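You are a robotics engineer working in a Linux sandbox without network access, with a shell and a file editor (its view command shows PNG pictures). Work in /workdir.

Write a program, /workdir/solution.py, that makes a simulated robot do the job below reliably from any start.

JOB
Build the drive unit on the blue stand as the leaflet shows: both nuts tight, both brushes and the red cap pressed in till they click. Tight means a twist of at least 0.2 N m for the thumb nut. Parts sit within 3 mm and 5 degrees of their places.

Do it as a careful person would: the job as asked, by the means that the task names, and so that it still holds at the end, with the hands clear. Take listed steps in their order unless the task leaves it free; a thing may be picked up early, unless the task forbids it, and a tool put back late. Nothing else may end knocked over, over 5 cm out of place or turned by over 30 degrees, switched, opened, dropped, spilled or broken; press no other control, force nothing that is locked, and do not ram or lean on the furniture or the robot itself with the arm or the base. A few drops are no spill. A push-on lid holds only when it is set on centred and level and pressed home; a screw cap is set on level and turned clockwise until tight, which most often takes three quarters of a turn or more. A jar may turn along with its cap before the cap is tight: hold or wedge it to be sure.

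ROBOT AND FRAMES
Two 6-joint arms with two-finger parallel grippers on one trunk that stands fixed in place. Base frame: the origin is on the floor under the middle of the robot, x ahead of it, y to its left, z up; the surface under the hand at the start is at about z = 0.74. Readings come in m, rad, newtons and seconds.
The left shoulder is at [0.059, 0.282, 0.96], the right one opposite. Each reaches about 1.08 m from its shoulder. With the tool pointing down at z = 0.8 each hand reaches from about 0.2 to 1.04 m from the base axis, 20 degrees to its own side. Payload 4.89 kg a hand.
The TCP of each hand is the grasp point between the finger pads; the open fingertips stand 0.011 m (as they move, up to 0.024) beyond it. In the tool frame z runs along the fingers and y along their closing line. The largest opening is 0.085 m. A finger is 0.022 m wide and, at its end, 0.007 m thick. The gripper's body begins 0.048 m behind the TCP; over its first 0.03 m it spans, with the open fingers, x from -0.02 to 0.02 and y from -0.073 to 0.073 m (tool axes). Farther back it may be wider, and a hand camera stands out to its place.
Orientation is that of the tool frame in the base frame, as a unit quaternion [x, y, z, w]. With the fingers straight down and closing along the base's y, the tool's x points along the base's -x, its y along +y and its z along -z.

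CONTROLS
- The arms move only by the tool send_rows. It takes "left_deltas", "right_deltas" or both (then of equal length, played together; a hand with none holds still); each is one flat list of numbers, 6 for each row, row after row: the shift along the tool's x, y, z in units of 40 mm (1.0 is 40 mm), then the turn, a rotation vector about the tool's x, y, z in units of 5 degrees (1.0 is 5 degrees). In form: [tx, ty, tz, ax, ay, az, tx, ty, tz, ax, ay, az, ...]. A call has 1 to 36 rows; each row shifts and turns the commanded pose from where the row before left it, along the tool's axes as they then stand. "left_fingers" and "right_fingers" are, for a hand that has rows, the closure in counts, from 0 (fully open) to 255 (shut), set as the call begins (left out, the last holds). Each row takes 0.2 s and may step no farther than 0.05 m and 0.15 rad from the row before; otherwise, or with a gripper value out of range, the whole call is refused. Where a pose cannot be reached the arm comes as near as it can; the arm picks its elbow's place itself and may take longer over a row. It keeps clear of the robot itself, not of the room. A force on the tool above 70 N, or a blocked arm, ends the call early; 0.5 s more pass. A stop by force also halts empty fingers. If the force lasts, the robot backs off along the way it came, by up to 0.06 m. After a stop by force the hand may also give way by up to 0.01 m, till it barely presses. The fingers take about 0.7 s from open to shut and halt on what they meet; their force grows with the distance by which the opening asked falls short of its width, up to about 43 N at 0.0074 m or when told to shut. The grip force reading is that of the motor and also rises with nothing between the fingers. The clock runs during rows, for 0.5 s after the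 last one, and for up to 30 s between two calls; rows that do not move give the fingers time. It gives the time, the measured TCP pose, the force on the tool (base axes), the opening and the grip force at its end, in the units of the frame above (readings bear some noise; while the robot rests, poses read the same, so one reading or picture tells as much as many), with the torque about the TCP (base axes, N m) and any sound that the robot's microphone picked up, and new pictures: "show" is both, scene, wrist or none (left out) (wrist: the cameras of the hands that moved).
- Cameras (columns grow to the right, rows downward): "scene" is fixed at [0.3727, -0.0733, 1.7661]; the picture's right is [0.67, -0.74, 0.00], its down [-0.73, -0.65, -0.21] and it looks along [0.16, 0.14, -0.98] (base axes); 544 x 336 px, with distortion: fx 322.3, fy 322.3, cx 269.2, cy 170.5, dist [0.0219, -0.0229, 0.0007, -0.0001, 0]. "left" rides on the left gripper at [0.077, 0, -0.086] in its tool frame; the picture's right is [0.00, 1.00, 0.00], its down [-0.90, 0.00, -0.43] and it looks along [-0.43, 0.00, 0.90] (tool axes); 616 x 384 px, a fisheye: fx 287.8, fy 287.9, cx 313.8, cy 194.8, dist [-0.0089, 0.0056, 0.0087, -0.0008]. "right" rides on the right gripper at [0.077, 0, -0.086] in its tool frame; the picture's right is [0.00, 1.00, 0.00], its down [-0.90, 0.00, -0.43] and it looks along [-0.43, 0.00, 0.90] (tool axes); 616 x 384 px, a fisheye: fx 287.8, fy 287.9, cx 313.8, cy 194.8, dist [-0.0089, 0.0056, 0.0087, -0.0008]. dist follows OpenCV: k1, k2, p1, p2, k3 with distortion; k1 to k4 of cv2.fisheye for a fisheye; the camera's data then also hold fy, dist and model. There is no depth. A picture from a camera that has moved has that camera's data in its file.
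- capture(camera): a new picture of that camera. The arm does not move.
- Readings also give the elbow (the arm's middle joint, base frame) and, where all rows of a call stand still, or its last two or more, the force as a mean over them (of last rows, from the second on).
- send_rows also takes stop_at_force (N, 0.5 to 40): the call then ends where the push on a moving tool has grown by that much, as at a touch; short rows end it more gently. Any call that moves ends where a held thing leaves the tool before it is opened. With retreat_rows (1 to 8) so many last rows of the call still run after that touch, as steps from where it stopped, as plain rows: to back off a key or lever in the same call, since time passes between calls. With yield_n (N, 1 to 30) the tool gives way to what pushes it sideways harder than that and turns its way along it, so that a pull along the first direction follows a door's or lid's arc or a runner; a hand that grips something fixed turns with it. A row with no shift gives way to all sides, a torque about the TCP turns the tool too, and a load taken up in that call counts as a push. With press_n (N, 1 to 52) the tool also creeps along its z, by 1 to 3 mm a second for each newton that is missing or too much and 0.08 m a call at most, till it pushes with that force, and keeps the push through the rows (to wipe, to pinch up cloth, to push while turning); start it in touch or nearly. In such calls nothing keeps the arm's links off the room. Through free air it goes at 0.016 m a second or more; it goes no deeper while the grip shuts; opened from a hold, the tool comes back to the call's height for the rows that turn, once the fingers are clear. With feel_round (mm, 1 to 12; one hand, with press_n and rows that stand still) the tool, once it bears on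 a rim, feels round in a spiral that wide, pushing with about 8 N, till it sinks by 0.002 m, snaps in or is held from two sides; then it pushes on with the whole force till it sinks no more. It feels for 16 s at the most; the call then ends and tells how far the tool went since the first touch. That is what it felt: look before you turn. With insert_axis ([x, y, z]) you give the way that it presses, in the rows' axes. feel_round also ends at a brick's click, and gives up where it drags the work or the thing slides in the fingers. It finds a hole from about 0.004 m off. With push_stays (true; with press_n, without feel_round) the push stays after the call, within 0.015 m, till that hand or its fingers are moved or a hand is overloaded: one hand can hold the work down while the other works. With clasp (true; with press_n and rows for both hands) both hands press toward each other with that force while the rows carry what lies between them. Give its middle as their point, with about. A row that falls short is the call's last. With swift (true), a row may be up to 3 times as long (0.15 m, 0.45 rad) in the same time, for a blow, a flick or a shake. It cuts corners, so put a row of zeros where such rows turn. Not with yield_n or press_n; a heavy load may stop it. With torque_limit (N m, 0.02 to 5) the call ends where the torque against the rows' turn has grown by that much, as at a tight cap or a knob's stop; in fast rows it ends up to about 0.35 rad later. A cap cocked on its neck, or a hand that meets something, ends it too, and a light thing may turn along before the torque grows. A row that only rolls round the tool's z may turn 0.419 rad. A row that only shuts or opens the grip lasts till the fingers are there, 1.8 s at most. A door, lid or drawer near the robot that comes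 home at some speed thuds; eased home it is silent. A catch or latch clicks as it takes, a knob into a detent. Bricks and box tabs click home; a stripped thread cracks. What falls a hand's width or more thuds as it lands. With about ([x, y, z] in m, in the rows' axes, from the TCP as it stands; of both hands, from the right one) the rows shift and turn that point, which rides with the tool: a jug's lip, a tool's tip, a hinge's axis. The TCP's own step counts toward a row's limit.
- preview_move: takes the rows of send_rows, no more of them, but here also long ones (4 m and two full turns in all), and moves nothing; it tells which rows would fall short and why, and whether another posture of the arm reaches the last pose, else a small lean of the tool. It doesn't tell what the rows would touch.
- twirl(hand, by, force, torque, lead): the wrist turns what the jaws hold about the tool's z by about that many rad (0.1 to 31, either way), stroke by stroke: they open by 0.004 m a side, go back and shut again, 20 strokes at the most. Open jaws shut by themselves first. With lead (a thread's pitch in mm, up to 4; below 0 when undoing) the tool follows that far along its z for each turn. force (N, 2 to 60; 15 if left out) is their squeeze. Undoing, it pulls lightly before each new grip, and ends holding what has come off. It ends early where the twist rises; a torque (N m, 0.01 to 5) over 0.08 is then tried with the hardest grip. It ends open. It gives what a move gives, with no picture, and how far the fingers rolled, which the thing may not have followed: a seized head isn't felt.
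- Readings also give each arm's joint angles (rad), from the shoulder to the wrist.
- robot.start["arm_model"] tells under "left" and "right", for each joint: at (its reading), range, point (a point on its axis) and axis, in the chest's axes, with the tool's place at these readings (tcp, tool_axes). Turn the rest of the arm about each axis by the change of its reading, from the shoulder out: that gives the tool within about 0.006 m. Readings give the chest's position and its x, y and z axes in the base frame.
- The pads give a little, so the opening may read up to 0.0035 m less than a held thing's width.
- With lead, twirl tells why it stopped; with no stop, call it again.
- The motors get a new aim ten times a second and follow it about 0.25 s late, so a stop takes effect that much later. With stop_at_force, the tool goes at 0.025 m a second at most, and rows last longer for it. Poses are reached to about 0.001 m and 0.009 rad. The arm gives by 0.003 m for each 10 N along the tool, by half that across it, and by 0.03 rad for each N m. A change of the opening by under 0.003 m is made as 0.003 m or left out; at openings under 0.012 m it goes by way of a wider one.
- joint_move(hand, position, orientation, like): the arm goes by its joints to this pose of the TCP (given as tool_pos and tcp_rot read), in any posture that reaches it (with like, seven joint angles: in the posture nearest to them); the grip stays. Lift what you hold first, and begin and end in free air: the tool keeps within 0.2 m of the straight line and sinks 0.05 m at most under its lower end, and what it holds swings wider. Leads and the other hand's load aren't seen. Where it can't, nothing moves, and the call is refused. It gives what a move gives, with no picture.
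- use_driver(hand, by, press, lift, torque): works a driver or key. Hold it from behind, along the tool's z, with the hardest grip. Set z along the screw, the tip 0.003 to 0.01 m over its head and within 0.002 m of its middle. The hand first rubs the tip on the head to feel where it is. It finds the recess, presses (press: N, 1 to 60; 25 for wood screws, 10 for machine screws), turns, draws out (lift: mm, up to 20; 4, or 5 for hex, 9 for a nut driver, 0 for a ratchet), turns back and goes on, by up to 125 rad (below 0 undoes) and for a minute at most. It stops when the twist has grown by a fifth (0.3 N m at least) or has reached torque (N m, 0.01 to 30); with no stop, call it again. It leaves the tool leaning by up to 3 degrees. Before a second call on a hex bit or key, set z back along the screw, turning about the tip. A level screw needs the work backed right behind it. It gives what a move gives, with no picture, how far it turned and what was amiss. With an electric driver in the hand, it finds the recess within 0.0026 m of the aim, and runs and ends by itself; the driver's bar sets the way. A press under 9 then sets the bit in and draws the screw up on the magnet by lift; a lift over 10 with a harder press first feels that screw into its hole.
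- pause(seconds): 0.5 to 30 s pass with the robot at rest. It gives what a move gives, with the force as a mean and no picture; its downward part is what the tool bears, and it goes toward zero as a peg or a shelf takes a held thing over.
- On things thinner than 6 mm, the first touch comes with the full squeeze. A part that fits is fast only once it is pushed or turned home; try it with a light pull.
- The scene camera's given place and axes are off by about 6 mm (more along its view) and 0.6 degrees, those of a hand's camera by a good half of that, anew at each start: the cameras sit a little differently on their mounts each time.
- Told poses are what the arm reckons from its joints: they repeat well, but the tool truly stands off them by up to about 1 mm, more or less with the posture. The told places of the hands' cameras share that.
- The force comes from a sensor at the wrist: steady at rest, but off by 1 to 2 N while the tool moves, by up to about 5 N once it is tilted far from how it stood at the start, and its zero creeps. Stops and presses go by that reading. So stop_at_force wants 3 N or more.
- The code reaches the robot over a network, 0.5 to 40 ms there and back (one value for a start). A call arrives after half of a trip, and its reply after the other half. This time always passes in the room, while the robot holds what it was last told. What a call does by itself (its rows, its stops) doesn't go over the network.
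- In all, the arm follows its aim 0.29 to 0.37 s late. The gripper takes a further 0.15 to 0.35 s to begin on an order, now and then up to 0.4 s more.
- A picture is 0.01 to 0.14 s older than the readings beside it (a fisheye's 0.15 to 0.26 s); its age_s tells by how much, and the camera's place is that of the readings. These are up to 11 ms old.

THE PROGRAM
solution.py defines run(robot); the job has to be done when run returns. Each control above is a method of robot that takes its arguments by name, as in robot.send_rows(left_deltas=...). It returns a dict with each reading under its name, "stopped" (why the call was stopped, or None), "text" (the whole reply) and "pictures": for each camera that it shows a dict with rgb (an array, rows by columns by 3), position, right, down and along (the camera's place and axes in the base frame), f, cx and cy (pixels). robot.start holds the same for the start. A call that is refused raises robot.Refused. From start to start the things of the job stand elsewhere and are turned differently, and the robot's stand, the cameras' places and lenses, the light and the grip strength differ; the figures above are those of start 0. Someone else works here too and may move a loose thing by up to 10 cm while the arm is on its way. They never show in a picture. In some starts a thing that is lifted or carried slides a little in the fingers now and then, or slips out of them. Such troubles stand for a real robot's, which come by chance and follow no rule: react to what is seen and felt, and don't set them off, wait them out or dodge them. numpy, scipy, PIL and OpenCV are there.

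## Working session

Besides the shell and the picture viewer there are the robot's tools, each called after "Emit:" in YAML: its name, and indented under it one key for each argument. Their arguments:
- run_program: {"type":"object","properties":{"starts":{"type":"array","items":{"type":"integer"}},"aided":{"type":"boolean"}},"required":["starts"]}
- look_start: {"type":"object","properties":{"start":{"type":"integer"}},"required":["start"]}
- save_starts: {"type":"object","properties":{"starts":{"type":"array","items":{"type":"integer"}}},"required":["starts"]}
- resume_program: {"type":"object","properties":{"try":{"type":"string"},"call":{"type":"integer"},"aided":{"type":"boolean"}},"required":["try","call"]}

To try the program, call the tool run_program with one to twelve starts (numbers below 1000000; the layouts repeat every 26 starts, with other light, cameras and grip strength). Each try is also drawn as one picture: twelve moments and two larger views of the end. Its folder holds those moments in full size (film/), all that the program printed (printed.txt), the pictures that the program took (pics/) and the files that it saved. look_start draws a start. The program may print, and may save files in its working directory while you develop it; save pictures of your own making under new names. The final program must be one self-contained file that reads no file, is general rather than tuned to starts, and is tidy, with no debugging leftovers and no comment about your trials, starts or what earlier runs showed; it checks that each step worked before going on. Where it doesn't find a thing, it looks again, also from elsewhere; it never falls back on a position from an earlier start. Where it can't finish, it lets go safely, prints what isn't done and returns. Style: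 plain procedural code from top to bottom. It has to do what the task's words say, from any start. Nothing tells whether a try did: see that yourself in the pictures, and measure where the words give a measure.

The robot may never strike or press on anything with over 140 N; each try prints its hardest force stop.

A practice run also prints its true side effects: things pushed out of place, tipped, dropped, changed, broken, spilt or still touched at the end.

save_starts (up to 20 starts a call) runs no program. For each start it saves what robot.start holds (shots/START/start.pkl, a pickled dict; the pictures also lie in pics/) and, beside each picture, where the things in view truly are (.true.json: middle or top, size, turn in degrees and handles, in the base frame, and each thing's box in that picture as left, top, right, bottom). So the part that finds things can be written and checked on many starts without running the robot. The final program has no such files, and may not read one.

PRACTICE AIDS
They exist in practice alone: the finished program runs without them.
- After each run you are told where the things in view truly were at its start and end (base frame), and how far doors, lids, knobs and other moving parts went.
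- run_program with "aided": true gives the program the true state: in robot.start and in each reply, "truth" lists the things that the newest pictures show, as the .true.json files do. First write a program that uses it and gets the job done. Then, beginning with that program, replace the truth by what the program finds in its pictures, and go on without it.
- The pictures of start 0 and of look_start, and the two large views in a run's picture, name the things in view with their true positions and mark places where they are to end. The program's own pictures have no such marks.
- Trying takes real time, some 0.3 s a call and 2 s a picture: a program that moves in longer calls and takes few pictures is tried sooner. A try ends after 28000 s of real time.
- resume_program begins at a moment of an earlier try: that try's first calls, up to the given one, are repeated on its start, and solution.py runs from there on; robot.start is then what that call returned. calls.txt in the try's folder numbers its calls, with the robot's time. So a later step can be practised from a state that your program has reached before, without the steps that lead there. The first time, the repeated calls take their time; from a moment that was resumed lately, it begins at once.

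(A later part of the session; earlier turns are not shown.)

```bash
cd /workdir; cat src/80_pick.py src/85_fit.py
```

```text
# ---------------------------------------------------------------- picking up

def straight(start, goal, step):
    count = int(norm(goal[:3, 3] - start[:3, 3]) / step + norm(turn_of(inverse(start) @ goal)) / 4) + 1
    return [between(start, goal, share) for share in np.linspace(0, 1, count + 1)[1:]]


def feel_to(cell, hand, goal, step, force):
    """Goes straight to a goal unless it touches something on the way. Tells whether it did."""
    return send(cell, hand, straight(hand.aim, goal, step) + [goal], stop_at_force=force)


def neighbours(cell, thing, distance=120):
    return [other for other in things_near(cell.things, middle_of(thing), distance)
            if other is not thing and other.state != "held" and other.kind != "board"]


def search_round(cell, kind, place):
    """Looks for a part round the place where it was last known to be."""
    middle = np.r_[place[:2], BENCH]
    hand = nearer_hand(cell, middle)
    views = [look_from(cell, hand, viewpoint(middle + (ahead, aside, 0), 270, 0, off_axis=0))
             for ahead, aside in ((-100, -70), (30, -70), (30, 70), (-100, 70))]
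    low = np.maximum(0, (middle[:2] - 250 - cell.area.places[0, 0]) // CELL).astype(int)
    window = np.s_[low[0]:low[0] + 250, low[1]:low[1] + 250]
    places = cell.area.places[window]
    volume = colour_volume(views, places[0, 0], places[-1, -1] + CELL / 2)
    allowed = cell.area.allowed[window] & (norm(places - middle[:2]) < 150)
    found = [thing for thing in find_things(volume, views, [kind], cell.things, allowed, True) if thing.score > 0.58]
    note("search", kind, [(middle_of(t).round(), round(t.score, 2), round(angle_between(t.pose[:3, 2], Z))) for t in found])
    cell.things += found
    return found


def look_closely(cell, plan, leeway=1.0):
    """Looks at the thing from above and from just before the grasp. Tells whether the plan still holds."""
    hand, thing = plan.hand, plan.thing
    known = [other for other in cell.things if other is not thing]
    over = viewpoint(middle_of(thing), 180, yaw_and_lean(plan.pick)[0])
    views = [look_from(cell, hand, over @ shift(70 * side * Y), plan.grip.width + GAP) for side in BOTH]
    seen = seen_again(thing, views, known)
    if seen.score > 0.45 and near_alike(seen, thing, leeway):
        travel(cell, hand, plan.pick @ shift(-28 * Z))
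        views.append(look(cell, hand))
        seen = examine(thing.kind, [seen.pose], views, known)
    last = likeness(thing.kind, seen.pose, views[-1:], neighbours(cell, thing))
    note("closely", middle_of(seen) - middle_of(thing), seen.score, last, keep=(thing.kind, views[-1], seen.pose))
    if seen.score < 0.5 or last < 0.3:
        cell.things.remove(thing)
        search_round(cell, thing.kind, middle_of(thing))
        return False
    holds = near_alike(seen, thing, leeway) and len(views) > 2
    plan.pick = seen.pose @ inverse(thing.pose) @ plan.pick
    thing.pose, thing.score = seen.pose, seen.score
    return holds


def near_alike(seen, thing, leeway):
    """Turns what was seen to the most like of its equal poses, and tells whether it then agrees with the thing."""
    seen.pose = max(alike(seen.kind, seen.pose, True), key=lambda pose: np.sum(pose[:3, :3] * thing.pose[:3, :3]))
    if seen.kind not in FLANGED:
        seen.pose = frame(seen.pose[:3, 3], seen.pose[:3, 2], (seen if seen.kind == "fan" else thing).pose[:3, 1])
    return norm(middle_of(seen) - middle_of(thing)) < 2.5 * leeway and norm(turn_of(seen.pose @ inverse(thing.pose))) < 5 * leeway


def centred(grip, pads):
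    """A grip as it is once the pads have closed on the part and squared it."""
    axis = grip[:3, 2]
    return shift(-pads[1] * Y) @ turn(swing_to(axis, axis * (1, 0, 1)), pads) @ grip


def pick_up(cell, plan):
    hand, thing, grip, cell.plan = plan.hand, plan.thing, plan.grip, plan
    settle(cell, hand, plan.pick @ shift(-22 * Z), back=-plan.pick[:3, 2])
    if feel_to(cell, hand, plan.pick, 5, 6) and norm(hand.pose[:3, 3] - plan.pick[:3, 3]) > 2:
        raise Setback(f"the fingers met something on their way to the {thing.kind}")
    if grip.grazing:
        feel_to(cell, hand, shift(-3.5 * Z) @ plan.pick, 1, 3.5)
    set_fingers(cell, hand, 0)
    note("grasp", hand=hand)
    if abs(hand.opening - grip.width) > 2.5:
        set_fingers(cell, hand, max(hand.opening, grip.width) + GAP)
        raise Setback(f"the fingers missed the {thing.kind}")
    miss = inverse(hand.pose) @ plan.pick
    hand.held, hand.grip, thing.state = thing, centred(miss @ grip.pose, apply(miss, grip.pads)), "held"
    move(cell, hand, drawn_in(hand, shift((130 if grip.droop else 25) * Z) @ hand.aim), step=10)
    if grip.droop:
        check_grip(cell, plan, np.sign(grip.pitch) * np.arange(0, 80, 5))


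def seen_grip(cell, plan, views, swings, height_known):
    """How the held part sits in the tool's frame, and how far it has moved there.

    The camera can't tell a slide down from a shift aside. A slide is taken as the likelier, unless a touch rules it out.
    """
    kind, grip, tool = plan.thing.kind, plan.hand.grip, views[0].tool
    shape, pads = SHAPES[kind], apply(tool, plan.grip.pads)
    views = [Record(**{**vars(view), "pose": views[0].pose}) for view in views]
    others, axes = neighbours_of_hand(cell, plan.hand), frame(pads, Z, tool[:3, 1])[:3, :3]
    slack = (2, 0.4, 0.05) if height_known else (0.15, 0.4, 0.6) if kind not in LARGE else (0.6, 0.4, 1)
    slides = [3 * axes[:, 0], -3 * axes[:, 0]] if height_known else [3 * Z, -3 * Z, -6 * Z, -10 * Z]
    turns = [swing * Y for swing in swings]
    turns += [(0, swing, spin) for swing in (-2, 2) for spin in (-10, -5, 5, 10) if kind in FLANGED]
    starts = [turn(tool[:3, :3] @ way, pads) for way in turns] + [shift(slide) for slide in slides]
    poses = [fit(kind, start @ tool @ grip, views, others, (6, 4, 3, 2, 1.5), (*slack, 0.7, 5, 3), axes, apply(start, pads))
             for start in starts]
    if not height_known:
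        poses.append(fit(kind, tool @ grip, views, others, (3, 2, 1.5), (0.2, 0.4, 0.02, 0.1, 0.1, 0.3), axes, pads))
    moves = [norm(apply(pose, shape.corners) - apply(tool @ grip, shape.corners)).max() for pose in poses]
    scores = [likeness(kind, pose, views, others) - 0.05 * np.clip(moved - 1, 0, 1) for pose, moved in zip(poses, moves)]
    scores[-1] += 0.02
    best = np.argmax(scores)
    note("inhand", apply(inverse(tool) @ poses[best], shape.middle) - apply(grip, shape.middle), turn_of(inverse(tool) @ poses[best] @ inverse(grip)), best - len(poses), scores[best], scores[-1], keep=(kind, views[0], poses[best]))
    return inverse(tool) @ poses[best], moves[best]


def check_grip(cell, plan, swings=(0, -5, 5, -11, 11, -18, 18), in_the_open=True, height_known=False):
    """Looks how the part sits in the hand; if it seems to have moved, again before another background."""
    hand, here = plan.hand, plan.hand.aim
    hand.view = look(cell, hand)
    grip, moved = seen_grip(cell, plan, [hand.view], swings, height_known)
    if moved > 2 and in_the_open:
        cross_over(cell, hand, above(cell, hand, drawn_in(hand, shift((-30, 65 * hand.side, 10)) @ here)))
        grip, moved = seen_grip(cell, plan, [hand.view, look(cell, hand)], swings, height_known)
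        cross_over(cell, hand, shift(moved * Z) @ here)
    hand.grip, plan.thing.pose = grip, hand.view.tool @ grip
    sight_pins(cell, hand.view)
    return moved


def neighbours_of_hand(cell, hand):
    return [thing for thing in things_near(cell.things, hand.pose[:3, 3], 120) if thing.state == "fixed"]


def sight_pins(cell, view):
    """Notes how far the ends of the rods and of the shaft stand off their places, where a picture shows them."""
    for pin in cell.pins:
        others = [thing for thing in cell.things if thing.state != "loose" and thing.kind != pin.owner]
        rim = apply(pin.pose, np.column_stack([circle(12, corners=8), np.zeros(8)])) + pin.off
        if (any(thing.kind == pin.owner and thing.state == "fixed" for thing in cell.things) and in_sight(view, rim, others).all()
                and angle_between(view.pose[:3, 3] - pin.pose[:3, 3], Z) < 50 and norm(view.pose[:3, 3] - pin.pose[:3, 3]) < 230):
            starts = [pin.off, np.zeros(3)] + [0.7 * pin.play * heading(way) for way in range(0, 360, 60)]
            poses = [fit(pin.kind, shift(start) @ pin.pose, [view], others, (3, 2, 1.5), (1, 1, 0.01, 0.01, 0.01, 0.01)) for start in starts]
            scores = [edge_match(pin.kind, pose, [view], others) for pose in poses]
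            off = poses[np.argmax(scores)][:3, 3] - pin.pose[:3, 3]
            note("pin", pin.kind, off[:2], max(scores), keep=(pin.kind, view, poses[np.argmax(scores)]))
            if max(scores) > 0.5 and norm(off) < pin.play + 1:
                pin.off = off


def seen_again(thing, views, known):
    """The thing as new pictures show it, if it has at most rolled a little or fallen over."""
    shape = SHAPES[thing.kind]
    seen = examine(thing.kind, [thing.pose], views, known)
    if seen.score < 0.8:
        moves = [distance * heading(way) for distance in (4, 8.5) for way in range(0, 360, 45)]
        seen = examine(thing.kind, [seen.pose] + [shift(way) @ thing.pose for way in moves], views, known)
    if seen.score < 0.8 and shape.radius < 17:
        ways = [way for ways in resting_ways([0, 90, 180], step=30) for way in ways]
        poses = [shift(middle_of(seen)) @ way @ shift(-shape.middle) for way in ways]
        seen = examine(thing.kind, [seen.pose] + poses, views, known)
    return seen


# ---------------------------------------------------------------- putting parts in place

def way_left(plan):
    return ((plan.hand.pose @ plan.hand.grip)[:3, 3] - plan.target[:3, 3]) @ plan.seat.out


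def tool_before(plan, distance):
    """The tool's pose with the part so far before its seat. It starts on its pin and then draws that into line."""
    seat = plan.seat
    aside = seat.pin.off * np.clip((distance - seat.entry + 40) / 25, 0, 1) if seat.pin else 0
    return shift(distance * seat.out + aside) @ plan.target @ inverse(plan.hand.grip)


def advance(cell, plan, entry, end, force=4.5):
    """Pushes the part toward its seat, slowly where it is likely to touch. Tells whether it did."""
    distances = [way_left(plan)]
    while distances[-1] > end:
        slow = entry - 4 < distances[-1] < entry + 6 or distances[-1] < end + 10
        distances.append(max(end, distances[-1] - (2 if slow else 5)))
    poses = [tool_before(plan, distance) for distance in distances[1:] + [end]]
    touched = send(cell, plan.hand, poses, stop_at_force=force)
    still_held(cell, plan)
    return touched


def still_held(cell, plan):
    if "left the tool" in (cell.reply["stopped"] or "") or plan.hand.opening < plan.grip.width - 4:
        raise Setback(f"the {plan.thing.kind} slipped out of the fingers")


def bring(cell, plan):
    """Carries the part to above its seat, and looks till it's sure how the part sits in the hand."""
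    hand, seat = plan.hand, plan.seat
    for _ in range(4):
        if not plan_setting(cell, plan):
            break
        travel(cell, hand, above(cell, hand, tool_before(plan, seat.entry + (28 if seat.pin else 10))))
        still_held(cell, plan)
        if check_grip(cell, plan) < 4 and plan_setting(cell, plan):
            return
    raise Setback(f"the {seat.kind} sits badly in the fingers")


def insert(cell, plan):
    """Leads the part as far into its seat as the fingers can go. Tells whether it was felt to arrive."""
    hand, seat = plan.hand, plan.seat
    home = plan.drop + 0.8 if plan.drop > 3 else {"shield": 2.5, "armature": 4.8}.get(seat.kind, 3.8)
    end = 2 if seat.kind == "brush" else plan.drop - 1.5 if plan.drop else -5
    touches, deepest = 0, np.inf
    while touches < 6:
        touched = advance(cell, plan, min(seat.entry, deepest), end)
        note("advanced", offs(plan), plan.drop, hand=hand)
        if not touched or way_left(plan) <= home:
            return touched and abs(way_left(plan)) < 2.5
        touches = 1 if way_left(plan) < deepest - 4 else touches + 1
        deepest = min(deepest, way_left(plan))
        if seat.kind == "brush" and touches == 3:
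            back_out(cell, plan)
            bring(cell, plan)
            approach(cell, plan)
        elif seat.kind == "brush" or touches == 4:
            wiggle(cell, plan, 1 + 0.4 * touches)
        elif touches in (2, 5):
            send(cell, hand, 3 * [hand.aim], press_n=8, feel_round=touches + 1, insert_axis=list(-seat.out @ hand.aim[:3, :3]))
            note("felt", offs(plan), hand=hand)
            still_held(cell, plan)
            aim_again(cell, plan)
        else:
            aim_again(cell, plan)
    raise Setback(f"the {seat.kind} would not go in")


def let_go(cell, plan, pose):
    set_fingers(cell, plan.hand, plan.grip.width + GAP)
    plan.hand.held, plan.thing.pose, plan.thing.state = None, pose, "loose"
    rise(cell, plan.hand, 25)


def set_down(cell, plan):
    """Lowers the held part onto its place on the bench."""
    hand = plan.hand
    if plan_setting(cell, plan):
        travel(cell, hand, above(cell, hand, tool_before(plan, 10)))
        check_grip(cell, plan, in_the_open=False)
    if not plan_setting(cell, plan):
        raise Setback(f"the {plan.thing.kind} can't be set down as it is held")
    travel(cell, hand, tool_before(plan, 10))
    advance(cell, plan, 0, -4, 7 if plan.thing.kind in LARGE else 4.5)
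    note("down", offs(plan), hand=plan.hand)
    cell.set_aside.append(plan.thing)
    let_go(cell, plan, plan.target)


def fetch(cell, seat):
    """Gets a part for the seat into a hand, after whatever it takes to make that possible."""
    surveys = 0
    for number in range(14):
        parts = [thing for thing in cell.things if thing.kind == seat.kind and thing.state == "loose"]
        if parts:
            plan = next_move(cell, min(parts, key=lambda part: (len(lying_on(cell, part)), -part.score)), seat)
            note("PLAN", plan.thing.kind, plan.hand.name, plan.grip.pitch, plan.grip.width, np.array(plan.costs), plan.seat is seat)
            if look_closely(cell, plan, 1 + 0.3 * (number % 4)):
                pick_up(cell, plan)
                if plan.seat is seat:
                    return plan
                set_down(cell, plan)
        elif not surveys:
            surveys += 1
            survey(cell, True)
    raise Setback(f"no {seat.kind} could be taken up")


def fill(cell, seat):
    """Fetches a part, fits it, and makes sure by touch or by sight that it sits in its seat."""
    plan = fetch(cell, seat)
    bring(cell, plan)
    approach(cell, plan)
    for _ in range(3):
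        arrived = insert(cell, plan) or seat.kind in PUSH_FITS
        let_go(cell, plan, plan.target)
        count_as_fitted(plan)
        view = look(cell, plan.hand)
        sight_pins(cell, view)
        height = not arrived and stuck_height(cell, plan, [view]) and stuck_height(cell, plan, views_of_seat(cell, plan))
        seat.part = None
        if not (height and take_again(cell, plan, height)):
            count_as_fitted(plan)
            return
    raise Setback(f"the {seat.kind} sticks short of its seat")


def recover(cell):
    """Gets both hands empty and clear again after a setback."""
    plan = cell.plan
    take_readings(cell, cell.robot.pause(seconds=1))
    if plan and plan.hand.held:
        (empty_hand if abs(plan.hand.opening - plan.grip.width) < 4 else account_for)(cell, plan)
    for hand in cell.hands:
        rise(cell, hand)


def back_out(cell, plan):
    hand, seat = plan.hand, plan.seat
    if over_its_seat(plan, 8) and way_left(plan) < seat.entry + 5:
        move(cell, hand, shift((seat.entry + 5 - way_left(plan)) * seat.out) @ hand.aim, step=5)
    rise(cell, hand)


def wiggle(cell, plan, radius):
    """Leans the part lightly on the rim that it has met, and circles so that it can slip in."""
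    depth = way_left(plan)
    poses = [shift(plan.target[:3, :3] @ heading(50 * k) * radius * np.sin(np.pi * k / 24)) @ tool_before(plan, depth - 1 - k / 12)
             for k in range(1, 25)]
    send(cell, plan.hand, poses)


def aim_by_bracket(cell, plan):
    """The unit has some play on the stand, so a brush is aimed at where its holder is seen."""
    bracket = next(thing for thing in cell.things if thing.kind == "bracket")
    others = [thing for thing in cell.things if thing.state != "loose" and thing is not bracket]
    seen = fit("bracket", bracket.pose, [plan.hand.view], others, slack=(1, 1, 0.01, 0.01, 0.01, 2))
    plan.target = seen @ inverse(bracket.pose) @ plan.target


def put_back(cell, plan):
    """Lowers the held part to where it was taken from."""
    travel(cell, plan.hand, above(cell, plan.hand, plan.pick))
    feel_to(cell, plan.hand, plan.pick, 5, 8 if plan.thing.kind in LARGE else 4.5)
    let_go(cell, plan, plan.pick @ plan.grip.pose)


def unit_so_far(cell, *but):
    return [thing for thing in cell.things if thing.state == "fixed" and thing not in but]


def views_of_seat(cell, plan):
    middle = apply(plan.target, SHAPES[plan.seat.kind].middle)
    return [look_from(cell, plan.hand, viewpoint(middle, 190, 0, (28 * side, 0, 0))) for side in BOTH]


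def seen_in_seat(cell, plan, views, height=0, slack=(0.6, 0.6, 0.4, 0.01, 0.01, 1)):
    """How well the pictures bear out the part at about that height over its seat, and the height that they show."""
    kind, others = plan.seat.kind, unit_so_far(cell, plan.thing)
    pose = fit(kind, shift(height * plan.seat.out) @ plan.target, views, others, slack=slack)
    return likeness(kind, pose, views, others), (pose - plan.target)[:3, 3] @ plan.seat.out


def stuck_height(cell, plan, views):
    """How far short of its seat the pictures clearly show a part that was left to slide, or 0."""
    fits = [seen_in_seat(cell, plan, views, height, (0.6, 0.6, 2, 4, 4, 1)) for height in np.arange(4, plan.drop + 6, 3)]
    score, height = max([found for found in fits if found[1] > 3], default=(0, 0))
    note("stuck?", score, height, *seen_in_seat(cell, plan, views), keep=(plan.seat.kind, views[0], plan.target))
    return height if score > max(0.45, seen_in_seat(cell, plan, views)[0] + 0.12) else 0


def count_as_fitted(plan):
    plan.seat.part, plan.thing.pose, plan.thing.state = plan.thing, plan.target, "fixed"


def take_again(cell, plan, height):
    """Grips a part that is stuck short of its seat. Tells whether the fingers found it there."""
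    hand = plan.hand
    hand.grip = plan.grip.pose
    travel(cell, hand, above(cell, hand, tool_before(plan, height)), plan.grip.width + GAP)
    feel_to(cell, hand, tool_before(plan, max(height, plan.drop)), 5, 5)
    set_fingers(cell, hand, plan.grip.width - 5)
    if hand.opening < plan.grip.width - 2.5:
        let_go(cell, plan, plan.target)
        return False
    set_fingers(cell, hand, 0)
    hand.held, hand.grip, plan.thing.state = plan.thing, inverse(hand.pose) @ shift(height * Z) @ plan.target, "held"
    return True


def over_its_seat(plan, within):
    aside = np.cross((plan.hand.pose @ plan.hand.grip)[:3, 3] - plan.target[:3, 3], plan.seat.out)
    return plan.seat.entry > 0 and norm(aside) < within


def account_for(cell, plan):
    """Finds out where a part has gone that left the fingers: into its seat, or onto the bench."""
    hand, thing = plan.hand, plan.thing
    place = apply(hand.pose @ hand.grip, SHAPES[thing.kind].middle)
    over, guided = over_its_seat(plan, 12), over_its_seat(plan, 4) and way_left(plan) < plan.seat.entry - 5
    let_go(cell, plan, plan.target if over else plan.pick @ plan.grip.pose)
    score = seen_in_seat(cell, plan, views_of_seat(cell, plan))[0] + 0.14 * (thing.kind == "bearing") if over else 0
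    note("account", place, over, guided, score)
    cell.things.remove(thing)
    if score > 0.58 or not search_round(cell, thing.kind, place) and (guided or score > 0.38):
        cell.things.append(thing)
        count_as_fitted(plan)


def empty_hand(cell, plan):
    back_out(cell, plan)
    for tilt in resting_tilts(plan.thing.kind) if plan.seat.entry else ():
        plan.seat = bench_seat(cell, plan.thing, tilt)
        if plan_setting(cell, plan):
            set_down(cell, plan)
            return
    put_back(cell, plan)


def approach(cell, plan):
    """Takes the part to just before the way into its seat."""
    hand, seat = plan.hand, plan.seat
    if seat.kind == "brush":
        aim_by_bracket(cell, plan)
    near = tool_before(plan, seat.entry + 9)
    if norm(turn_of(near @ inverse(hand.aim))) > 8 or norm(near[:3, 3] - hand.aim[:3, 3]) > 30:
        travel(cell, hand, above(cell, hand, near))
        if feel_to(cell, hand, near, 5, 5):
            raise Setback(f"the {seat.kind} met something on its way")
        if seat.kind in LARGE:
            check_grip(cell, plan, in_the_open=False)
    settle(cell, hand, tool_before(plan, seat.entry + 3), back=seat.out)
    note("before", offs(plan))


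def aim_again(cell, plan):
    """After a touch, looks how the part sits in the hand now, and lines it up a little way back."""
    hand, seat = plan.hand, plan.seat
    on_the_rim = seat.pin and seat.kind not in LARGE and -3.5 < way_left(plan) - seat.entry < 6
    if on_the_rim:
        hand.grip = shift((seat.entry - 0.5 - way_left(plan)) * seat.out @ hand.pose[:3, :3]) @ hand.grip
    if check_grip(cell, plan, in_the_open=False, height_known=on_the_rim) > 8:
        raise Setback(f"the {seat.kind} has turned in the fingers")
    settle(cell, hand, tool_before(plan, way_left(plan) + 2.5), back=seat.out)
```

```bash
cd /workdir; cat src/87_fasten.py src/90_run.py src/70_survey.py; cat harness.py full.py chaos.py mk.sh rep.sh blk.sh vv.py
```

```text
# ---------------------------------------------------------------- screwing and pressing

def roll(cell, hand, goal, opening, **options):
    """Sets the fingers, then turns the tool about its own axis."""
    count = int(norm(turn_of(inverse(hand.aim) @ goal)) / 23.95) + 2
    stopped = send(cell, hand, [between(hand.aim, goal, share) for share in np.linspace(0, 1, count)], opening, **options)
    if opening:
        correct_aim(hand)
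    return stopped


def holds_twist(cell, hand, start, torque):
    move(cell, hand, hand.aim, start, opening=35)
    take_readings(cell, cell.robot.twirl(hand=hand.name, by=1.5, force=60, torque=torque))
    hand.aim = hand.pose
    note("twirl", torque, hand=hand)
    return "torque asked for" in (cell.reply["stopped"] or "")


def screw_down(cell, seat):
    """Turns a nut clockwise till it is tight, in strokes that keep the knuckles off the shaft."""
    hand = hand_at_the_unit(cell)
    place = seat.poses[0][:3, 3] + (tip_reach(25) + 3) * Z
    toward = cell.stand.pose[:3, 3] - place
    yaw, sunk = np.degrees(np.arctan(toward[1] / toward[0])), seat.poses[0][2, 3] - seat.part.pose[2, 3]
    travel(cell, hand, above(cell, hand, tool_pose(place, yaw)), 35)
    if feel_to(cell, hand, tool_pose(place - sunk * Z, yaw), 5, 5):
        raise Setback("the fingers met something on their way to the nut")
    stiff_strokes = 0
    for stroke in range(36):
        stopped = roll(cell, hand, tool_pose(place - sunk * Z, yaw + 47.5), 35)
        if stopped or stiff_strokes == 3:
            break
        sunk = min(THREAD, sunk + PITCH * 95 / 360)
        seat.part.pose = shift(-sunk * Z) @ seat.poses[0]
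        stopped = roll(cell, hand, tool_pose(place - sunk * Z, yaw - 47.5), 0, torque_limit=0.26 if stroke < 28 else 0.21)
        stiff_strokes = stiff_strokes + 1 if "torque" in (stopped or "") else 0
        if stopped or stroke % 11 == 0: note("stroke", stroke, yaw_and_lean(hand.pose)[0] - yaw, hand=hand)
        if abs(hand.opening - 25) > 2:
            set_fingers(cell, hand, 35)
            break
    torque_log(cell, hand, place - sunk * Z, yaw)
    rise(cell, hand, 25)
    if stiff_strokes < 3:
        raise Setback("the nut did not get tight")


def clicks(cell):
    sounds = "".join(line for line in cell.reply["text"].splitlines() if line.startswith("heard"))
    return sounds.count("snap") + sounds.count("click")


def push_from_both_sides(cell, goals):
    rows = {hand.name + "_deltas": rows_between([hand.aim, goal, goal]) for hand, goal in zip(cell.hands, goals)}
    take_readings(cell, cell.robot.send_rows(**rows))
    for hand, goal in zip(cell.hands, goals):
        hand.aim = hand.pose if cell.reply["stopped"] else goal


def press_brushes(cell, seats):
    """Presses both brushes home at once with shut fingers, so that each hand holds the unit against the other."""
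    seats = sorted(seats, key=lambda seat: -seat.out[1])
    homes = [frame(apply(seat.poses[0], SHAPES["brush"].high * Z), -Z - seat.out, np.cross(Z, seat.out))
             @ shift((-11, 0, -tip_reach(0))) for seat in seats]
    for hand in sorted(cell.hands, key=lambda hand: abs(hand.aim[1, 3] - cell.stand.pose[1, 3])):
        number = cell.hands.index(hand)
        cross_over(cell, hand, shift(25 * seats[number].out) @ homes[number], 0, BENCH + 180)
        settle(cell, hand, shift(7 * seats[number].out) @ homes[number], back=seats[number].out)
    rest, pushes, heard = [hand.force for hand in cell.hands], [0, 0], 0
    for distance in np.arange(5.8, -14, -1.2):
        push_from_both_sides(cell, [shift(distance * seat.out - 0.07 * push * Z) @ home
                                    for seat, home, push in zip(seats, homes, pushes)])
        pushes = [(hand.force - force) @ seat.out for hand, force, seat in zip(cell.hands, rest, seats)]
        proud = sum((hand.pose - home)[:3, 3] @ seat.out for hand, home, seat in zip(cell.hands, homes, seats))
        heard += clicks(cell)
        note("press", distance, np.array(pushes), proud, np.array([(h.pose - o)[2, 3] for h, o in zip(cell.hands, homes)]), hand=cell.hands[0])
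        if max(pushes) > (17 if heard > 1 else 32) or abs(pushes[0] - pushes[1]) > 14 or cell.reply["stopped"]:
            break
    for distance in (2, 25):
        push_from_both_sides(cell, [shift(distance * seat.out) @ home for seat, home in zip(seats, homes)])
    if heard < 2 and not (min(pushes) > 26 and proud < 0.3):
        raise Setback("the brushes did not click home")


def press_cap(cell, seat):
    hand = hand_at_the_unit(cell)
    home = tool_pose(apply(seat.poses[0], (SHAPES["cap"].high[2] + tip_reach(0)) * Z))
    travel(cell, hand, shift(20 * Z) @ home)
    set_fingers(cell, hand, 0)
    rest = hand.force[2]
    feel_to(cell, hand, shift(-4 * Z) @ home, 2, 5)
    heard = clicks(cell)
    for distance in np.arange(hand.aim[2, 3] - home[2, 3] - 1.5, -18, -1.5):
        send(cell, hand, 2 * [shift(distance * Z) @ home])
        note("press", distance, hand.pose[:3, 3] - home[:3, 3], hand=hand)
        heard += clicks(cell)
        if hand.force[2] - rest > (15 if heard else 30):
            break
    firm, proud = hand.force[2] - rest > 28, hand.pose[2, 3] - home[2, 3]
    rise(cell, hand, 40)
    if not heard and not (firm and abs(proud) < 2.5):
        raise Setback("the cap did not click home")


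def hand_at_the_unit(cell):
    return min(cell.hands, key=lambda hand: norm(hand.aim[:3, 3] - cell.stand.pose[:3, 3]))


def press_and_turn(cell, hand, top, yaw, opening=18, limit=0.26, force=48):
    """Turns a nut by the fingertips pressed on its top. Tells whether the twist rose to that of a tight one."""
    start = tool_pose(top + (tip_reach(opening) + 5) * Z, yaw + 40)
    move(cell, hand, at_least(hand.aim, start[2, 3]), start, step=8)
    settle(cell, hand, start, opening)
    feel_to(cell, hand, shift(-9 * Z) @ start, 2, 5)
    poses = [turn(-angle * Z, hand.aim[:3, 3]) @ hand.aim for angle in (0, 0, 0, 0, 0, 0, 20, 40, 60, 80)]
    stopped = send(cell, hand, poses, press_n=force, torque_limit=limit)
    note("pressturn", opening, limit, yaw_and_lean(hand.pose)[0] - yaw, hand.pose[:3, 3] - start[:3, 3], hand=hand)
    return "torque" in (stopped or "")


# ---------------------------------------------------------------- the job

def attempt(cell, action, *arguments, retries=4):
    """Tells whether an action went through. After a setback, the hands are got empty and clear."""
    try:
        action(cell, *arguments)
        return True
    except (Setback, cell.robot.Refused) as setback:
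        print("Setback:", setback)
    if retries:
        attempt(cell, recover, retries=retries - 1)
    return False


def insist(cell, task, action, *arguments):
    if not any(attempt(cell, action, *arguments) for _ in range(3)):
        raise Setback(f"could not {task}")


def clear_the_stand(cell):
    for thing in list(cell.things):
        for _ in range(4):
            if thing in cell.things and hemmed_in(cell, thing):
                plan = next_move(cell, thing, bench_seat(cell, thing, resting_tilts(thing.kind)[0]))
                note("CLEAR", plan.thing.kind)
                if look_closely(cell, plan):
                    pick_up(cell, plan)
                    set_down(cell, plan)


def do_step(cell, step):
    waiting = list(step)
    while waiting:
        seat = min(waiting, key=lambda seat: (not seat.part, seat.tries // 2))
        if seat.part:
            waiting.remove(seat)
            if seat.kind == "nut":
                insist(cell, "tighten a nut", screw_down, seat)
        elif seat.tries < 8:
            seat.tries += 1
            attempt(cell, fill, seat)
            checkpoint(cell, seat)
        else:
            raise Setback(f"could not fit the {seat.kind}")
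    if step[0].kind == "brush":
        insist(cell, "press the brushes in", press_brushes, step)
    if step[0].kind == "cap":
        insist(cell, "press the cap on", press_cap, step[0])


def withdraw(cell):
    for hand in sorted(cell.hands, key=lambda hand: -hand.aim[2, 3]):
        park(cell, hand)


def run(robot):
    build_shapes()
    cell = make_cell(robot)
    try:
        find_stand(cell)
        survey(cell)
        cell.steps = leaflet_steps(cell)
        attempt(cell, clear_the_stand)
        for step in cell.steps:
            do_step(cell, step)
        print("The drive unit is built.")
    except Setback as setback:
        print(f"Not finished: {setback}. Not fitted:", [seat.kind for step in cell.steps for seat in step if not seat.part])
    attempt(cell, withdraw)


# ---------------------------------------------------------------- getting to know the bench

def look_from(cell, hand, tool, opening=85):
    """A picture from that pose, or from as much higher and nearer as it takes."""
    for _ in range(2):
        tool = above(cell, hand, drawn_in(hand, tool, 14))
    travel(cell, hand, tool, opening)
    return look(cell, hand)


def blue_patch(views):
    """The middle of the blue patch in front of the robot that is most like the stand's plate."""
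    places = np.mgrid[350:900:4, -300:350:4, BENCH + 15:BENCH + 16][..., 0].transpose(1, 2, 0)
    blue, seen = np.zeros((2, *places.shape[:2]))
    for view in views:
        pixels = project(view, places)
        weights = look_up(view.free, pixels) / norm(places - view.pose[:3, 3]) ** 2
        blue += weights * look_up(colour_layers(view), pixels, BLUE) / 255
        seen += weights
    blue = ndimage.gaussian_filter(blue / np.maximum(seen, 1e-12), 9)
    return places[np.unravel_index(blue.argmax(), blue.shape)] if blue.max() > 0.5 else None


def calibrate(cell, hand, place):
    """Learns the camera's true mount and colour cast from views round the stand, and gives the stand's pose."""
    views = [look_from(cell, hand, viewpoint(place, 285, yaw, lean)) for yaw, lean in (
        (0, (0, 0, 0)), (0, (24, 0, 0)), (0, (0, -24, 0)), (0, (-24, 0, 0)), (90, (0, -8, 0)), (-90, (0, -8, 0)))]
    hand.tint = bench_tint(views)
    for view in views:
        view.tint = hand.tint
    place = blue_patch(views)
    if place is None:
        raise Setback("the blue stand is not where it seemed to be")
    stand = max((fit("stand", shift((place[0] + ahead, place[1], BENCH)) @ turn(yaw * Z), views[:1], (), (14, 10, 7, 4, 2), FLAT)
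                 for yaw in range(0, 180, 15) for ahead in (-8, 0)), key=lambda pose: edge_match("stand", pose, views[:1]))
    hand.mount, stand = fit_mount(views, hand.mount, stand)
    if edge_match("stand", stand, views) < 0.5:
        raise Setback("the blue stand could not be made out")
    return stand


def find_stand(cell):
    cell.clutter = np.mgrid[300:960:12, -450:600:12, BENCH + 130:BENCH + 131].reshape(3, -1).T
    views = []
    for hand in cell.hands:
        views.append(make_view(cell.robot.start["pictures"][hand.name], hand))
        views[-1].tint = hand.tint = bench_tint(views[-1:])
    for ahead, aside in ((560, 0), (720, 0), (420, 0), (600, 200), (600, -200)):
        views.append(look_from(cell, cell.hands[1], tool_pose((ahead, aside, BENCH + 290))))
        place = blue_patch(views)
        if place is not None:
            stands = [calibrate(cell, hand, place) for hand in cell.hands[::-1]]
            cell.stand = Record(kind="stand", pose=stands[0].copy(), state="fixed")
            cell.stand.pose[:3, 3] = (stands[0][:3, 3] + stands[1][:3, 3]) / 2
            cell.things.append(cell.stand)
            for hand, stand in zip(cell.hands[::-1], stands):
                hand.offset = cell.stand.pose[:3, 3] - stand[:3, 3]
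                hand.aim = shift(hand.offset) @ hand.aim
            return
    raise Setback("the blue stand was not found")


def nearer_hand(cell, place):
    return min(cell.hands, key=lambda hand: norm(hand.base[:2] - place[:2]))


def survey_views(cell):
    views = []
    for column, aside in enumerate((400, 265, 130, -5, -140, -275)):
        for ahead in (-240, -125, -10, 105)[::-1 if column % 2 else 1]:
            hand = cell.hands[0 if aside > 0 else 1]
            views.append(look_from(cell, hand, viewpoint(cell.stand.pose[:3, 3] + (ahead, aside, 0), 285, 0, off_axis=0)))
    return views


def grown(mask, millimetres):
    return ndimage.distance_transform_edt(~mask) * CELL <= millimetres if mask.any() else mask


def note_clutter(cell, volume, bench, behind):
    """Keeps points for what is no part of the kit: leaflets, pegs and whatever else covers the bench."""
    known = np.any([footprint(volume, thing) for thing in cell.things], 0)
    covered = bench & (volume.cells[GREEN, 0] < 60) & (volume.cells[AIR, 0] < 200) & (behind == 0) & ~grown(known, 10)
    covered = ndimage.binary_opening(covered, iterations=2)[::2, ::2]
    places, behind = volume.places[::2, ::2], behind[::2, ::2]
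    blocks = [np.column_stack([places[covered], np.full(covered.sum(), BENCH + height)]) for height in (15, 30, 45)]
    feet = places[(behind > 0) & (behind <= 2 * CELL)]
    blocks += [np.column_stack([feet + (0.66 * height - 2, 0), np.full(len(feet), BENCH + height)]) for height in range(0, 260, 5)]
    for board in cell.things:
        if board.kind == "board":
            rows = (-28, 32) if board.pose[1, 3] > cell.stand.pose[1, 3] else (32,)
            blocks += [apply(board.pose, np.column_stack([circle(5, x, y, 6), np.full(6, height)]))
                       for x in rows for y in (-81, -27, 27, 81) for height in (14, 19)]
    cell.clutter = np.vstack(blocks)


def missing(cell, kinds):
    kinds = list(kinds)
    for thing in cell.things:
        if thing.kind in kinds:
            kinds.remove(thing.kind)
    return kinds


def survey(cell, fallen=False):
    """Looks over the whole bench for all that is not yet known."""
    views = survey_views(cell)
    middle = cell.stand.pose[:3, 3]
    volume = colour_volume(views, middle - (290, 400, 0), middle + (310, 560, 0))
    green = ndimage.binary_opening(volume.cells[GREEN, 0] > 180, iterations=3)
    bench = np.outer(green.mean(1) > 0.05, green.mean(0) > 0.1)
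    behind = backdrop(volume, cell.stand)
    allowed = bench & ~grown(behind > 0, 12)
    cell.things += find_things(volume, views, missing(cell, ("board", *FIXTURES)), cell.things, allowed)
    own_wood = np.any([footprint(volume, thing) for thing in cell.things], 0)
    other_wood = ndimage.binary_opening(bench & (volume.cells[WOOD, 2] > 128) & ~grown(own_wood, 25), iterations=3)
    patches = ndimage.label(grown(~grown(other_wood, 30), 30) == 0)[0]
    allowed &= (patches == 0) | (np.bincount(patches.ravel())[patches] * CELL ** 2 < 10000)
    cell.things += find_things(volume, views, missing(cell, KIT), cell.things, allowed, fallen)
    cell.things += find_things(volume, views, missing(cell, ("board", *FIXTURES)), cell.things, allowed)
    note_clutter(cell, volume, bench, behind)
    cell.area = Record(places=volume.places, allowed=allowed)
    return views


# ---- dev harness (not part of the final program)
import pickle, json, os, time
np.set_printoptions(precision=2,suppress=True,linewidth=200)
NAME={'end shield':'shield','field stack':'field','motor armature':'armature','brush bracket':'bracket','ball bearing':'bearing','thick washer':'washer','shaft collar':'collar','cooling fan':'fan','belt pulley':'pulley','thumb nut':'nut','carbon brush':'brush'}
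def kind_of(n): return NAME.get(n,'cap' if 'cap' in n else 'brush' if 'brush' in n else n)
def pack(v):
    d=dict(v.__dict__);d['image']=np.clip(d['image']+.5,0,255).astype(np.uint8);d['colours']=None;return d
class Spy:
    def __init__(s,robot,n=0): s.r=robot;s.start=robot.start;s.Refused=robot.Refused;s.n=n;s.truth=robot.start.get('truth')
    def __getattr__(s,name):
        def f(**k):
            s.n+=1;r=getattr(s.r,name)(**k)
            if r.get('truth'): s.truth=r['truth']
            return r
        return f
class _P(pickle.Pickler):
    def persistent_id(s,o): return 'R' if o is Record else None
class _U(pickle.Unpickler):
    def persistent_load(s,i): return Record
def save_state(cell,tag):
    r=cell.robot;cell.robot=None;cell.n=r.n
    with open(f'state_{r.n}.pkl','wb') as f: _P(f).dump(cell)
    cell.robot=r;print(f'== state {r.n}: {tag}',flush=True)
def load_state(robot,path):
    cell=_U(open(path,'rb')).load()
    if robot is not None: cell.robot=Spy(robot,cell.n)
    CELLS.append(cell)
    return cell
def true_of(cell,kind,near):
    T=[t for t in cell.robot.truth or [] if kind_of(t['name'])==kind]
    if not T: return None
    t=min(T,key=lambda t:norm(np.array(t['centre'])*1000-near));return np.array(t['centre'])*1000,t['tilt'],t['yaw']
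def show(cell):
    print('; '.join(f"{t.kind} {middle_of(t).round().astype(int)} t{angle_between(t.pose[:3,2],Z):.0f} s{getattr(t,'score',1):.2f}" for t in cell.things))
VV=[];CELLS=[]
def note(tag,*a,hand=None,keep=None):
    s=' '.join(f'{x:.2f}' if isinstance(x,float) else str(x) for x in a)
    if hand is not None:
        r=CELLS[-1].reply;snd=[l[:150] for l in r['text'].split('\n') if not l.startswith(('left_','right_','chest','clock')) and 'joints allow' not in l]
        snd=[l[:18]+' FORCE' if 'as much as was asked' in l and 'force' in l else l for l in snd]
        s+=f" F{hand.force.round(1)} Tz{hand.torque[2]:.2f} o{hand.opening:.1f} {snd or ''}"
    if keep:
        s+=f' #{len(VV)}';VV.append(0)
        with open('VV.pkl','ab') as f: pickle.dump((keep[0],tag,pack(keep[1]),keep[2]),f)
    print('  ',tag,s,flush=True)
def offs(plan):
    d=(plan.hand.pose@plan.hand.grip)[:3,3]-plan.target[:3,3];return d
def checkpoint(cell,seat):
    t=seat and seat.part and true_of(cell,seat.kind,middle_of(seat.part))
    take_readings(cell,cell.robot.pause(seconds=.5));save_state(cell,f"{seat and seat.kind} {t and (t[0]-middle_of(seat.part),t[1]) or ''} {time.time()-T0:.0f}s cpu{time.process_time():.0f} clock{cell.reply['clock']:.0f}")
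T0=time.time()
def txt(r): return [l[:260] for l in r['text'].split('\n') if not l.startswith(('left_','right_','chest')) and 'joints allow' not in l]
def renew_steps(cell):
    old=cell.steps;offs_=[p.off for p in cell.pins];cell.steps=leaflet_steps(cell)
    for a,b in zip(sum(old,[]),sum(cell.steps,[])):
        b.part=a.part
        if cell.plan and cell.plan.seat is a: cell.plan.seat=b
START=int((os.getcwd().split('start')+['0'])[1] or 0) if 'start' in os.getcwd() else -1
def torque_log(cell,hand,place,yaw): pass
_mc=make_cell
def make_cell(robot):
    cell=_mc(Spy(robot));CELLS.append(cell);return cell
_mc=make_cell
def make_cell(robot):
    cell=_mc(Spy(robot));CELLS.append(cell);return cell
RNG=np.random.default_rng(START+1000);FUSE=[None];P_DROP=0.45;DROPPED=set()
_send=send
def send(cell,hand,poses,opening=None,**o):
    if hand.held and FUSE[0] is not None and not o:
        n=int(FUSE[0]/0.2)
        if n<len(poses)-1:
            FUSE[0]=None;st=_send(cell,hand,poses[:n],opening) if n>0 else None
            if st: return st
            _send(cell,hand,poses[max(n,0):max(n,0)+3],hand.opening+8);_send(cell,hand,[hand.aim],0)
            print('CHAOS drop',hand.held.kind,(hand.pose[:3,3]-cell.stand.pose[:3,3]).round())
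            return 'the held thing left the tool (chaos)'
        FUSE[0]-=0.2*len(poses)+0.5
    return _send(cell,hand,poses,opening,**o)
_pu=pick_up
def pick_up(cell,plan):
    FUSE[0]=RNG.uniform(0.6,4.2) if RNG.random()<P_DROP and id(plan.seat) not in DROPPED and plan.seat.entry else None
    DROPPED.add(id(plan.seat));_pu(cell,plan)
_sr=search_round
def search_round(cell,kind,place):
    r=_sr(cell,kind,place)
    print('   truth',kind,[((np.array(t['centre'])*1000).round(),t['tilt']) for t in cell.robot.truth or [] if kind_of(t['name'])==kind]);return r
_ds=do_step
def do_step(cell,step):
    try: _ds(cell,step)
    except Setback as e:
        print('STEP FAILED',e)
        if cell.steps.index(step)<5: raise
SCREW=set()
_sd=screw_down;NUTS=[]
def screw_down(cell,seat):
    if not NUTS and START in SCREW: NUTS.append(1);_sd(cell,seat)
cd /workdir; sh build.sh; cat core.py harness.py ${1:-body.py} > solution.py; python3 -m py_compile solution.py
# rep.sh RUN : condensed report
for d in /workdir/runs/$1_start*; do echo "--- $d"; grep -E "${2:-Setback|search|account|Not fin|built|CLEAR|False|Trace|Error|felt|wiggled}" $d/printed.txt | sed 's/; the commanded pose is now the measured one//; s/np.float64//g; s/array//g' | cut -c1-${3:-150}; done
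# blk.sh DIR KIND : log blocks of a kind
grep -v '^   pin \|SEAT' /workdir/runs/$1/printed.txt | awk -v k="PLAN $2" 'index($0,k){p=1} p{print} /== state/{p=0}' | sed "s/; the commanded pose is now the measured one//; s/np.float64//g; s/array//g; s/'stopped in row [0-9]* *(* FORCE'/F/; s/the [a-z]* tool went since the first touch://; s/  */ /g" | cut -c1-${3:-130}
from dims import *
import sys
build_shapes();VV=load_vv(sys.argv[1]);sel=sys.argv[2:]
ims=[]
for n,(k,tag,v,p) in enumerate(VV):
    if sel and not any(s in (k,tag,str(n),k+':'+tag) for s in sel): continue
    im=draw(unpack(v),[(k,p)],size=400,margin=22);cv2.putText(im,f'{n} {k} {tag}',(3,14),0,.5,(0,255,255),1);ims.append(im)
grid(ims,'view/a.png',cols=min(4,len(ims)) if len(ims)!=6 else 3)
```

```bash
cd /workdir; sh blk.sh 028_start30 armature 190 | head -90
```

```text
 PLAN armature right -75 23.60 [3.85 1.82 2.15] True
 closely [-0.18 0.35 -0.61] 0.71 0.72 #25
 grasp F[-0.2 -1.3 1.3] Tz-0.02 o24.0 
CHAOS drop armature [ 133. -209. 169.]
Setback: the right arm was stopped: the held thing left the tool (chaos)
 account [ 721.35 -159.12 889.18] False False 0
 search armature [(([ 773., -153., 764.]), (0.72), 83)]
 truth armature [(([ 773., -153., 764.]), 82)]
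== state 255: armature 940s cpu146 clock488
 PLAN armature right -75 23.60 [3.61 0.26 2.16] True
 closely [ 0.07 0.08 -0.18] 0.75 0.72 #26
 grasp F[-0.5 -0.8 0.3] Tz0.07 o23.6 
 inhand [-7.87 0. 10.73] [ 0.06 -42.52 0.28] -12 0.43 0.30 #27
 inhand [-7.81 -0. 11.12] [ 0.06 -42.87 0.29] -12 0.44 0.26 #28
 inhand [2.82 0.07 5.24] [ 0.13 -1.05 -0. ] -3 0.36 0.35 #29
 inhand [ 0.01 0.09 -0.01] [ 0.02 -0. -0.01] -1 0.39 0.39 #30
 inhand [ 0.01 -0.12 -0.01] [ 0.02 -0. -0.01] -1 0.38 0.38 #32
 before [ 0.04 0.39 53.07]
 advanced [ 0.04 0.55 47.37] 0.00 F[-1.2 0.5 -3. ] Tz0.05 o23.6 [F]
 inhand [2.69 0.34 5.27] [-0.23 -1.43 0.03] -3 0.42 0.41 #34
 advanced [-0.3 0.84 41.04] 0.00 F[-1.2 -0.7 -3. ] Tz0.09 o23.6 [F]
 inhand [-0. 0.01 0. ] [ 0. -0. -0.] -1 0.48 0.48 #35
 advanced [-0.19 0.4 41.04] 0.00 F[-1.1 -0.2 -2.7] Tz0.08 o23.6 [F]
 felt [-2.47 -0. 39.13] F[-2. -0.7 2.9] Tz0.07 o23.6 [' [-0.0019, -0.0001, -0.0017]']
 inhand [ 0.98 -0.07 -1.81] [0. 4.65 0.41] -10 0.44 0.41 #36
Setback: the armature has turned in the fingers
 inhand [-3.26 -0.41 1.89] [ 0.55 -9.12 -0.46] -9 0.56 0.53 #37
 down [ 2.68 1.53 -3.29] F[ 3.9 -3.1 -7.3] Tz0.37 o23.6 
== state 298: armature 1148s cpu157 clock575
 PLAN armature left -75 23.60 [3.61 0.58 3.04] True
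 closely [ 4.81 -5.03 0.5 ] 0.74 0.75 #49
 PLAN armature left -75 23.60 [3.61 0.6 3.04] True
 closely [ 0.37 -0.07 -0.59] 0.71 0.70 #50
 grasp F[-0.5 -0.8 0.4] Tz0.01 o23.6 
 inhand [-8.14 0.47 10.66] [ -0. -41.96 -0.02] -13 0.44 0.29 #51
 inhand [-8.14 0.47 10.66] [ -0. -41.96 -0.02] -13 0.44 0.29 #52
 inhand [-0.01 0.17 0. ] [-0.01 -0. 0. ] -1 0.33 0.33 #53
 inhand [2.61 0.1 5.87] [-0.06 -3.28 -0.04] -3 0.36 0.34 #55
 before [ 1.26 0.68 52.4 ]
 advanced [ 0.36 0.38 40.1 ] 0 F[-1.1 -0.3 -2.5] Tz0.07 o23.6 [F]
 inhand [ 0. -0.05 -0. ] [ 0. 0. -0.] -1 0.44 0.44 #57
 advanced [ 0.41 0.17 40.02] 0 F[-0.5 -0.3 -3. ] Tz0.06 o23.6 [F]
 felt [ 3.3 0.3 21.99] F[ 2.6 -0.3 -2.8] Tz0.05 o23.6 [' [0.0005, -0.0001, -0.0179]', 'stopped in row 3 (left hand): it sank and bears again, or is held from two sides']
 inhand [ 6.6 0.24 -5.62] [ 0.31 20.16 1.34] -6 0.32 0.29 #58
Setback: the armature has turned in the fingers
 inhand [-7.84 -0.42 6.08] [ 0.42 -22.81 -0.67] -7 0.51 0.38 #59
 down [ 0.22 -0.52 -4.3 ] F[ 0.2 -2. -5.3] Tz-0.08 o23.6 
== state 437: armature 1640s cpu191 clock832
 PLAN armature left -75 23.60 [3.61 0.58 3.04] True
 closely [ 4.77 -7.45 0.17] 0.73 0.72 #60
 PLAN armature left -75 23.60 [3.61 0.57 3.04] True
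 closely [-0.28 0.21 0.16] 0.73 0.70 #61
 grasp F[ 0.5 -0.6 0.3] Tz0.01 o23.6 
 inhand [-8.58 0.39 10.71] [ -0.01 -43.53 -0.01] -13 0.44 0.29 #62
 inhand [-8.58 0.39 10.71] [ -0.01 -43.53 -0.01] -13 0.44 0.29 #63
 inhand [1.46 0.21 5.9 ] [ 0.08 -5.82 -0.04] -3 0.34 0.33 #64
 inhand [-0.04 0.34 0.02] [-0.01 -0. 0. ] -1 0.38 0.38 #65
 inhand [2.26 0.36 5.58] [-0.67 -3.19 -0.28] -3 0.35 0.34 #67
 before [-0.04 0.33 53.49]
 advanced [-0.64 -0.15 40.68] 0 F[-0.6 -0.4 -3.1] Tz0.01 o23.6 [F]
 inhand [ 0.01 0.06 -0.01] [-0. 0. 0.] -1 0.44 0.44 #69
 advanced [-0.52 -0.29 40.77] 0 F[-0.4 -0.3 -2.1] Tz0.06 o23.6 [F]
 felt [ 1.72 1.34 22.37] F[ 1.4 -0.4 -2.9] Tz0.06 o23.6 [' [0.0007, 0.0, -0.0184]', 'stopped in row 3 (left hand): it sank and bears again, or is held from two sides']
 inhand [ 5.26 -0.05 -4.55] [ 0.15 16.69 0.75] -6 0.35 0.34 #71
Setback: the armature has turned in the fingers
 inhand [-6.05 -0.57 4.48] [ 0.59 -19.21 -0.77] -7 0.49 0.41 #72
 down [ 0.14 0.3 -3.55] F[ 0.5 -2.5 -5.2] Tz-0.08 o23.6 
== state 481: armature 1829s cpu208 clock919
 PLAN armature left -75 23.60 [3.61 0.58 3.04] True
 closely [ 3.54 -6.34 0.61] 0.74 0.74 #73
 PLAN armature left -75 23.60 [3.61 0.6 3.04] True
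 closely [ 0.54 -0.12 -0.59] 0.72 0.71 #74
 grasp F[ 0.2 -1.1 0.5] Tz0.01 o23.6 
 inhand [0.1 0.54 0.03] [-0.06 -0.01 0.22] -1 0.72 0.72 #75
 inhand [-0.01 0.16 0.05] [-0.01 -0.01 0.03] -1 0.46 0.46 #76
 inhand [0.32 0.04 0.04] [-0.04 0.27 -0.05] -12 0.41 0.40 #77
 before [-0.16 1.11 52.95]
 advanced [-0.06 1.01 -0.95] 0.00 F[-1.6 -1. -4.2] Tz0.21 o23.6 [F]
== state 507: armature (([-0.25, -0.3 , 0.25]), 0) 1929s cpu220 clock971
```

```bash
cd /workdir; cat dims.py | head -60; python3 vv.py runs/028_start30 27 29 34 35 51 55 75 77
```

```text
from dev import *
import json
PAR=json.load(open('/workdir/par.json')) if os.path.exists('/workdir/par.json') else {}
def solids(kind,P):
    return kit_solids(lambda k,d:P.get(k,d))[kind]
DEF={}
kit_solids(lambda k,d:DEF.setdefault(k,d))
def shape_jac(kind,keys):
    sp=4.0 if kind=='stand' else 2.0
    b=SHAPES[kind]=make_shape(solids(kind,PAR),sp)
    feat=lambda s:np.c_[s.points,6*s.faces[0],6*s.faces[1]]
    D=[]
    for k in keys:
        s=make_shape(solids(kind,{**PAR,k:PAR.get(k,DEF[k])+0.05}),sp)
        _,j=cKDTree(feat(s)).query(feat(b));d=s.points[j]-b.points
        d-=b.tangents*np.sum(d*b.tangents,1,keepdims=True);d[norm(d)>0.11]=0;D.append(d/0.05)
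    return b,np.array(D)
def save(): json.dump({k:round(float(v),2) for k,v in PAR.items()},open('/workdir/par.json','w'))
def all_shapes():
    for k in kit_solids(lambda k,d:d): SHAPES[k]=make_shape(solids(k,PAR),4.0 if k in FIXTURES+('stand',) else 2.0)
np.set_printoptions(precision=2,suppress=True,linewidth=200)
def unpack(d):
    v=Record(**{"fingers":None,**d});v.image=v.image.astype(np.float32);return v
def close_sets():
    I=[]
    for i in (7,15,20,2):
        for t,V,TT in pickle.load(open(f'/workdir/runs/010_start{i}/D.pkl','rb'))['parts']:
            I.append((i,NAME.get(t['name'],t['name']),t,V))
    return I
def truth_poses(kind,t):
    c=np.array(t['centre'])*1000;m=SHAPES[kind].middle
    if t['tilt']<3: return [shift(c)@turn(t['yaw']*Z)@shift(-m)]
    if t['tilt']>170: return [shift(c)@turn(180*X)@shift(-m)]
    if kind=='armature': return [shift(c)@turn((t['yaw']+a)*Z)@turn(t['tilt']*X)@shift(-m) for a in range(0,360,3)]
    return [shift(c)@turn(t['tilt']*heading(a))@turn(t['yaw']*Z)@shift(-m) for a in range(0,360,15)]
def fit_dims(kind,keys,I,rounds=5):
    "I: list of [pose,views,slack]"
    for it in range(rounds):
        sh,D=shape_jac(kind,keys);n=len(keys);H=np.eye(n)*3;g=np.zeros(n);reach=(4,3,2.5,2,2,2,2,2)[it]
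        for ins in I:
            s,W,slack=ins;s=ins[0]=fit(kind,s,W,slack=slack,reaches=(reach,));A=[];M=[];C=[]
            for view in W:
                ch=visible_edges(sh,s,view,most=600)
                if not len(ch): continue
                rows,mi,cl=edge_equations(sh,s,view,ch,reach,apply(s,sh.middle))
                A.append(np.c_[np.einsum('kij,ij->ik',D[:,ch]@s[:3,:3].T,rows[:,:3]),rows]);M.append(mi);C.append(cl/(1+(mi/(0.6*reach))**2)**2)
            A,M,C=map(np.concatenate,(A,M,C));N=(A.T*C)@A;r=(A.T*C)@M
            K=N[:n,n:]@np.linalg.inv(N[n:,n:]+np.diag(4/np.square(slack)));H+=N[:n,:n]-K@N[n:,:n];g+=r[:n]-K@r[n:]
        d=np.linalg.solve(H,g)
        for k,x in zip(keys,d): PAR[k]=PAR.get(k,DEF[k])+1.3*x
    print(kind,{k:round(float(PAR[k]),1) for k in keys},[round(edge_match(kind,s,W),2) for s,W,_ in I])
def instances(kind):
    I=[]
    for i,k,t,V in close_sets():
        if k!=kind: continue
        W=[unpack(v) for v in V];p=max(truth_poses(k,t),key=lambda p:edge_match(k,p,W[:2]))
        slack=FREE
        if t['tilt']<3 and abs(t['foot_top_z'][0]-0.74)<0.001: p[2,3]=740;slack=FLAT
        I.append([fit(k,p,W,slack=slack),W,slack])
    return I
```

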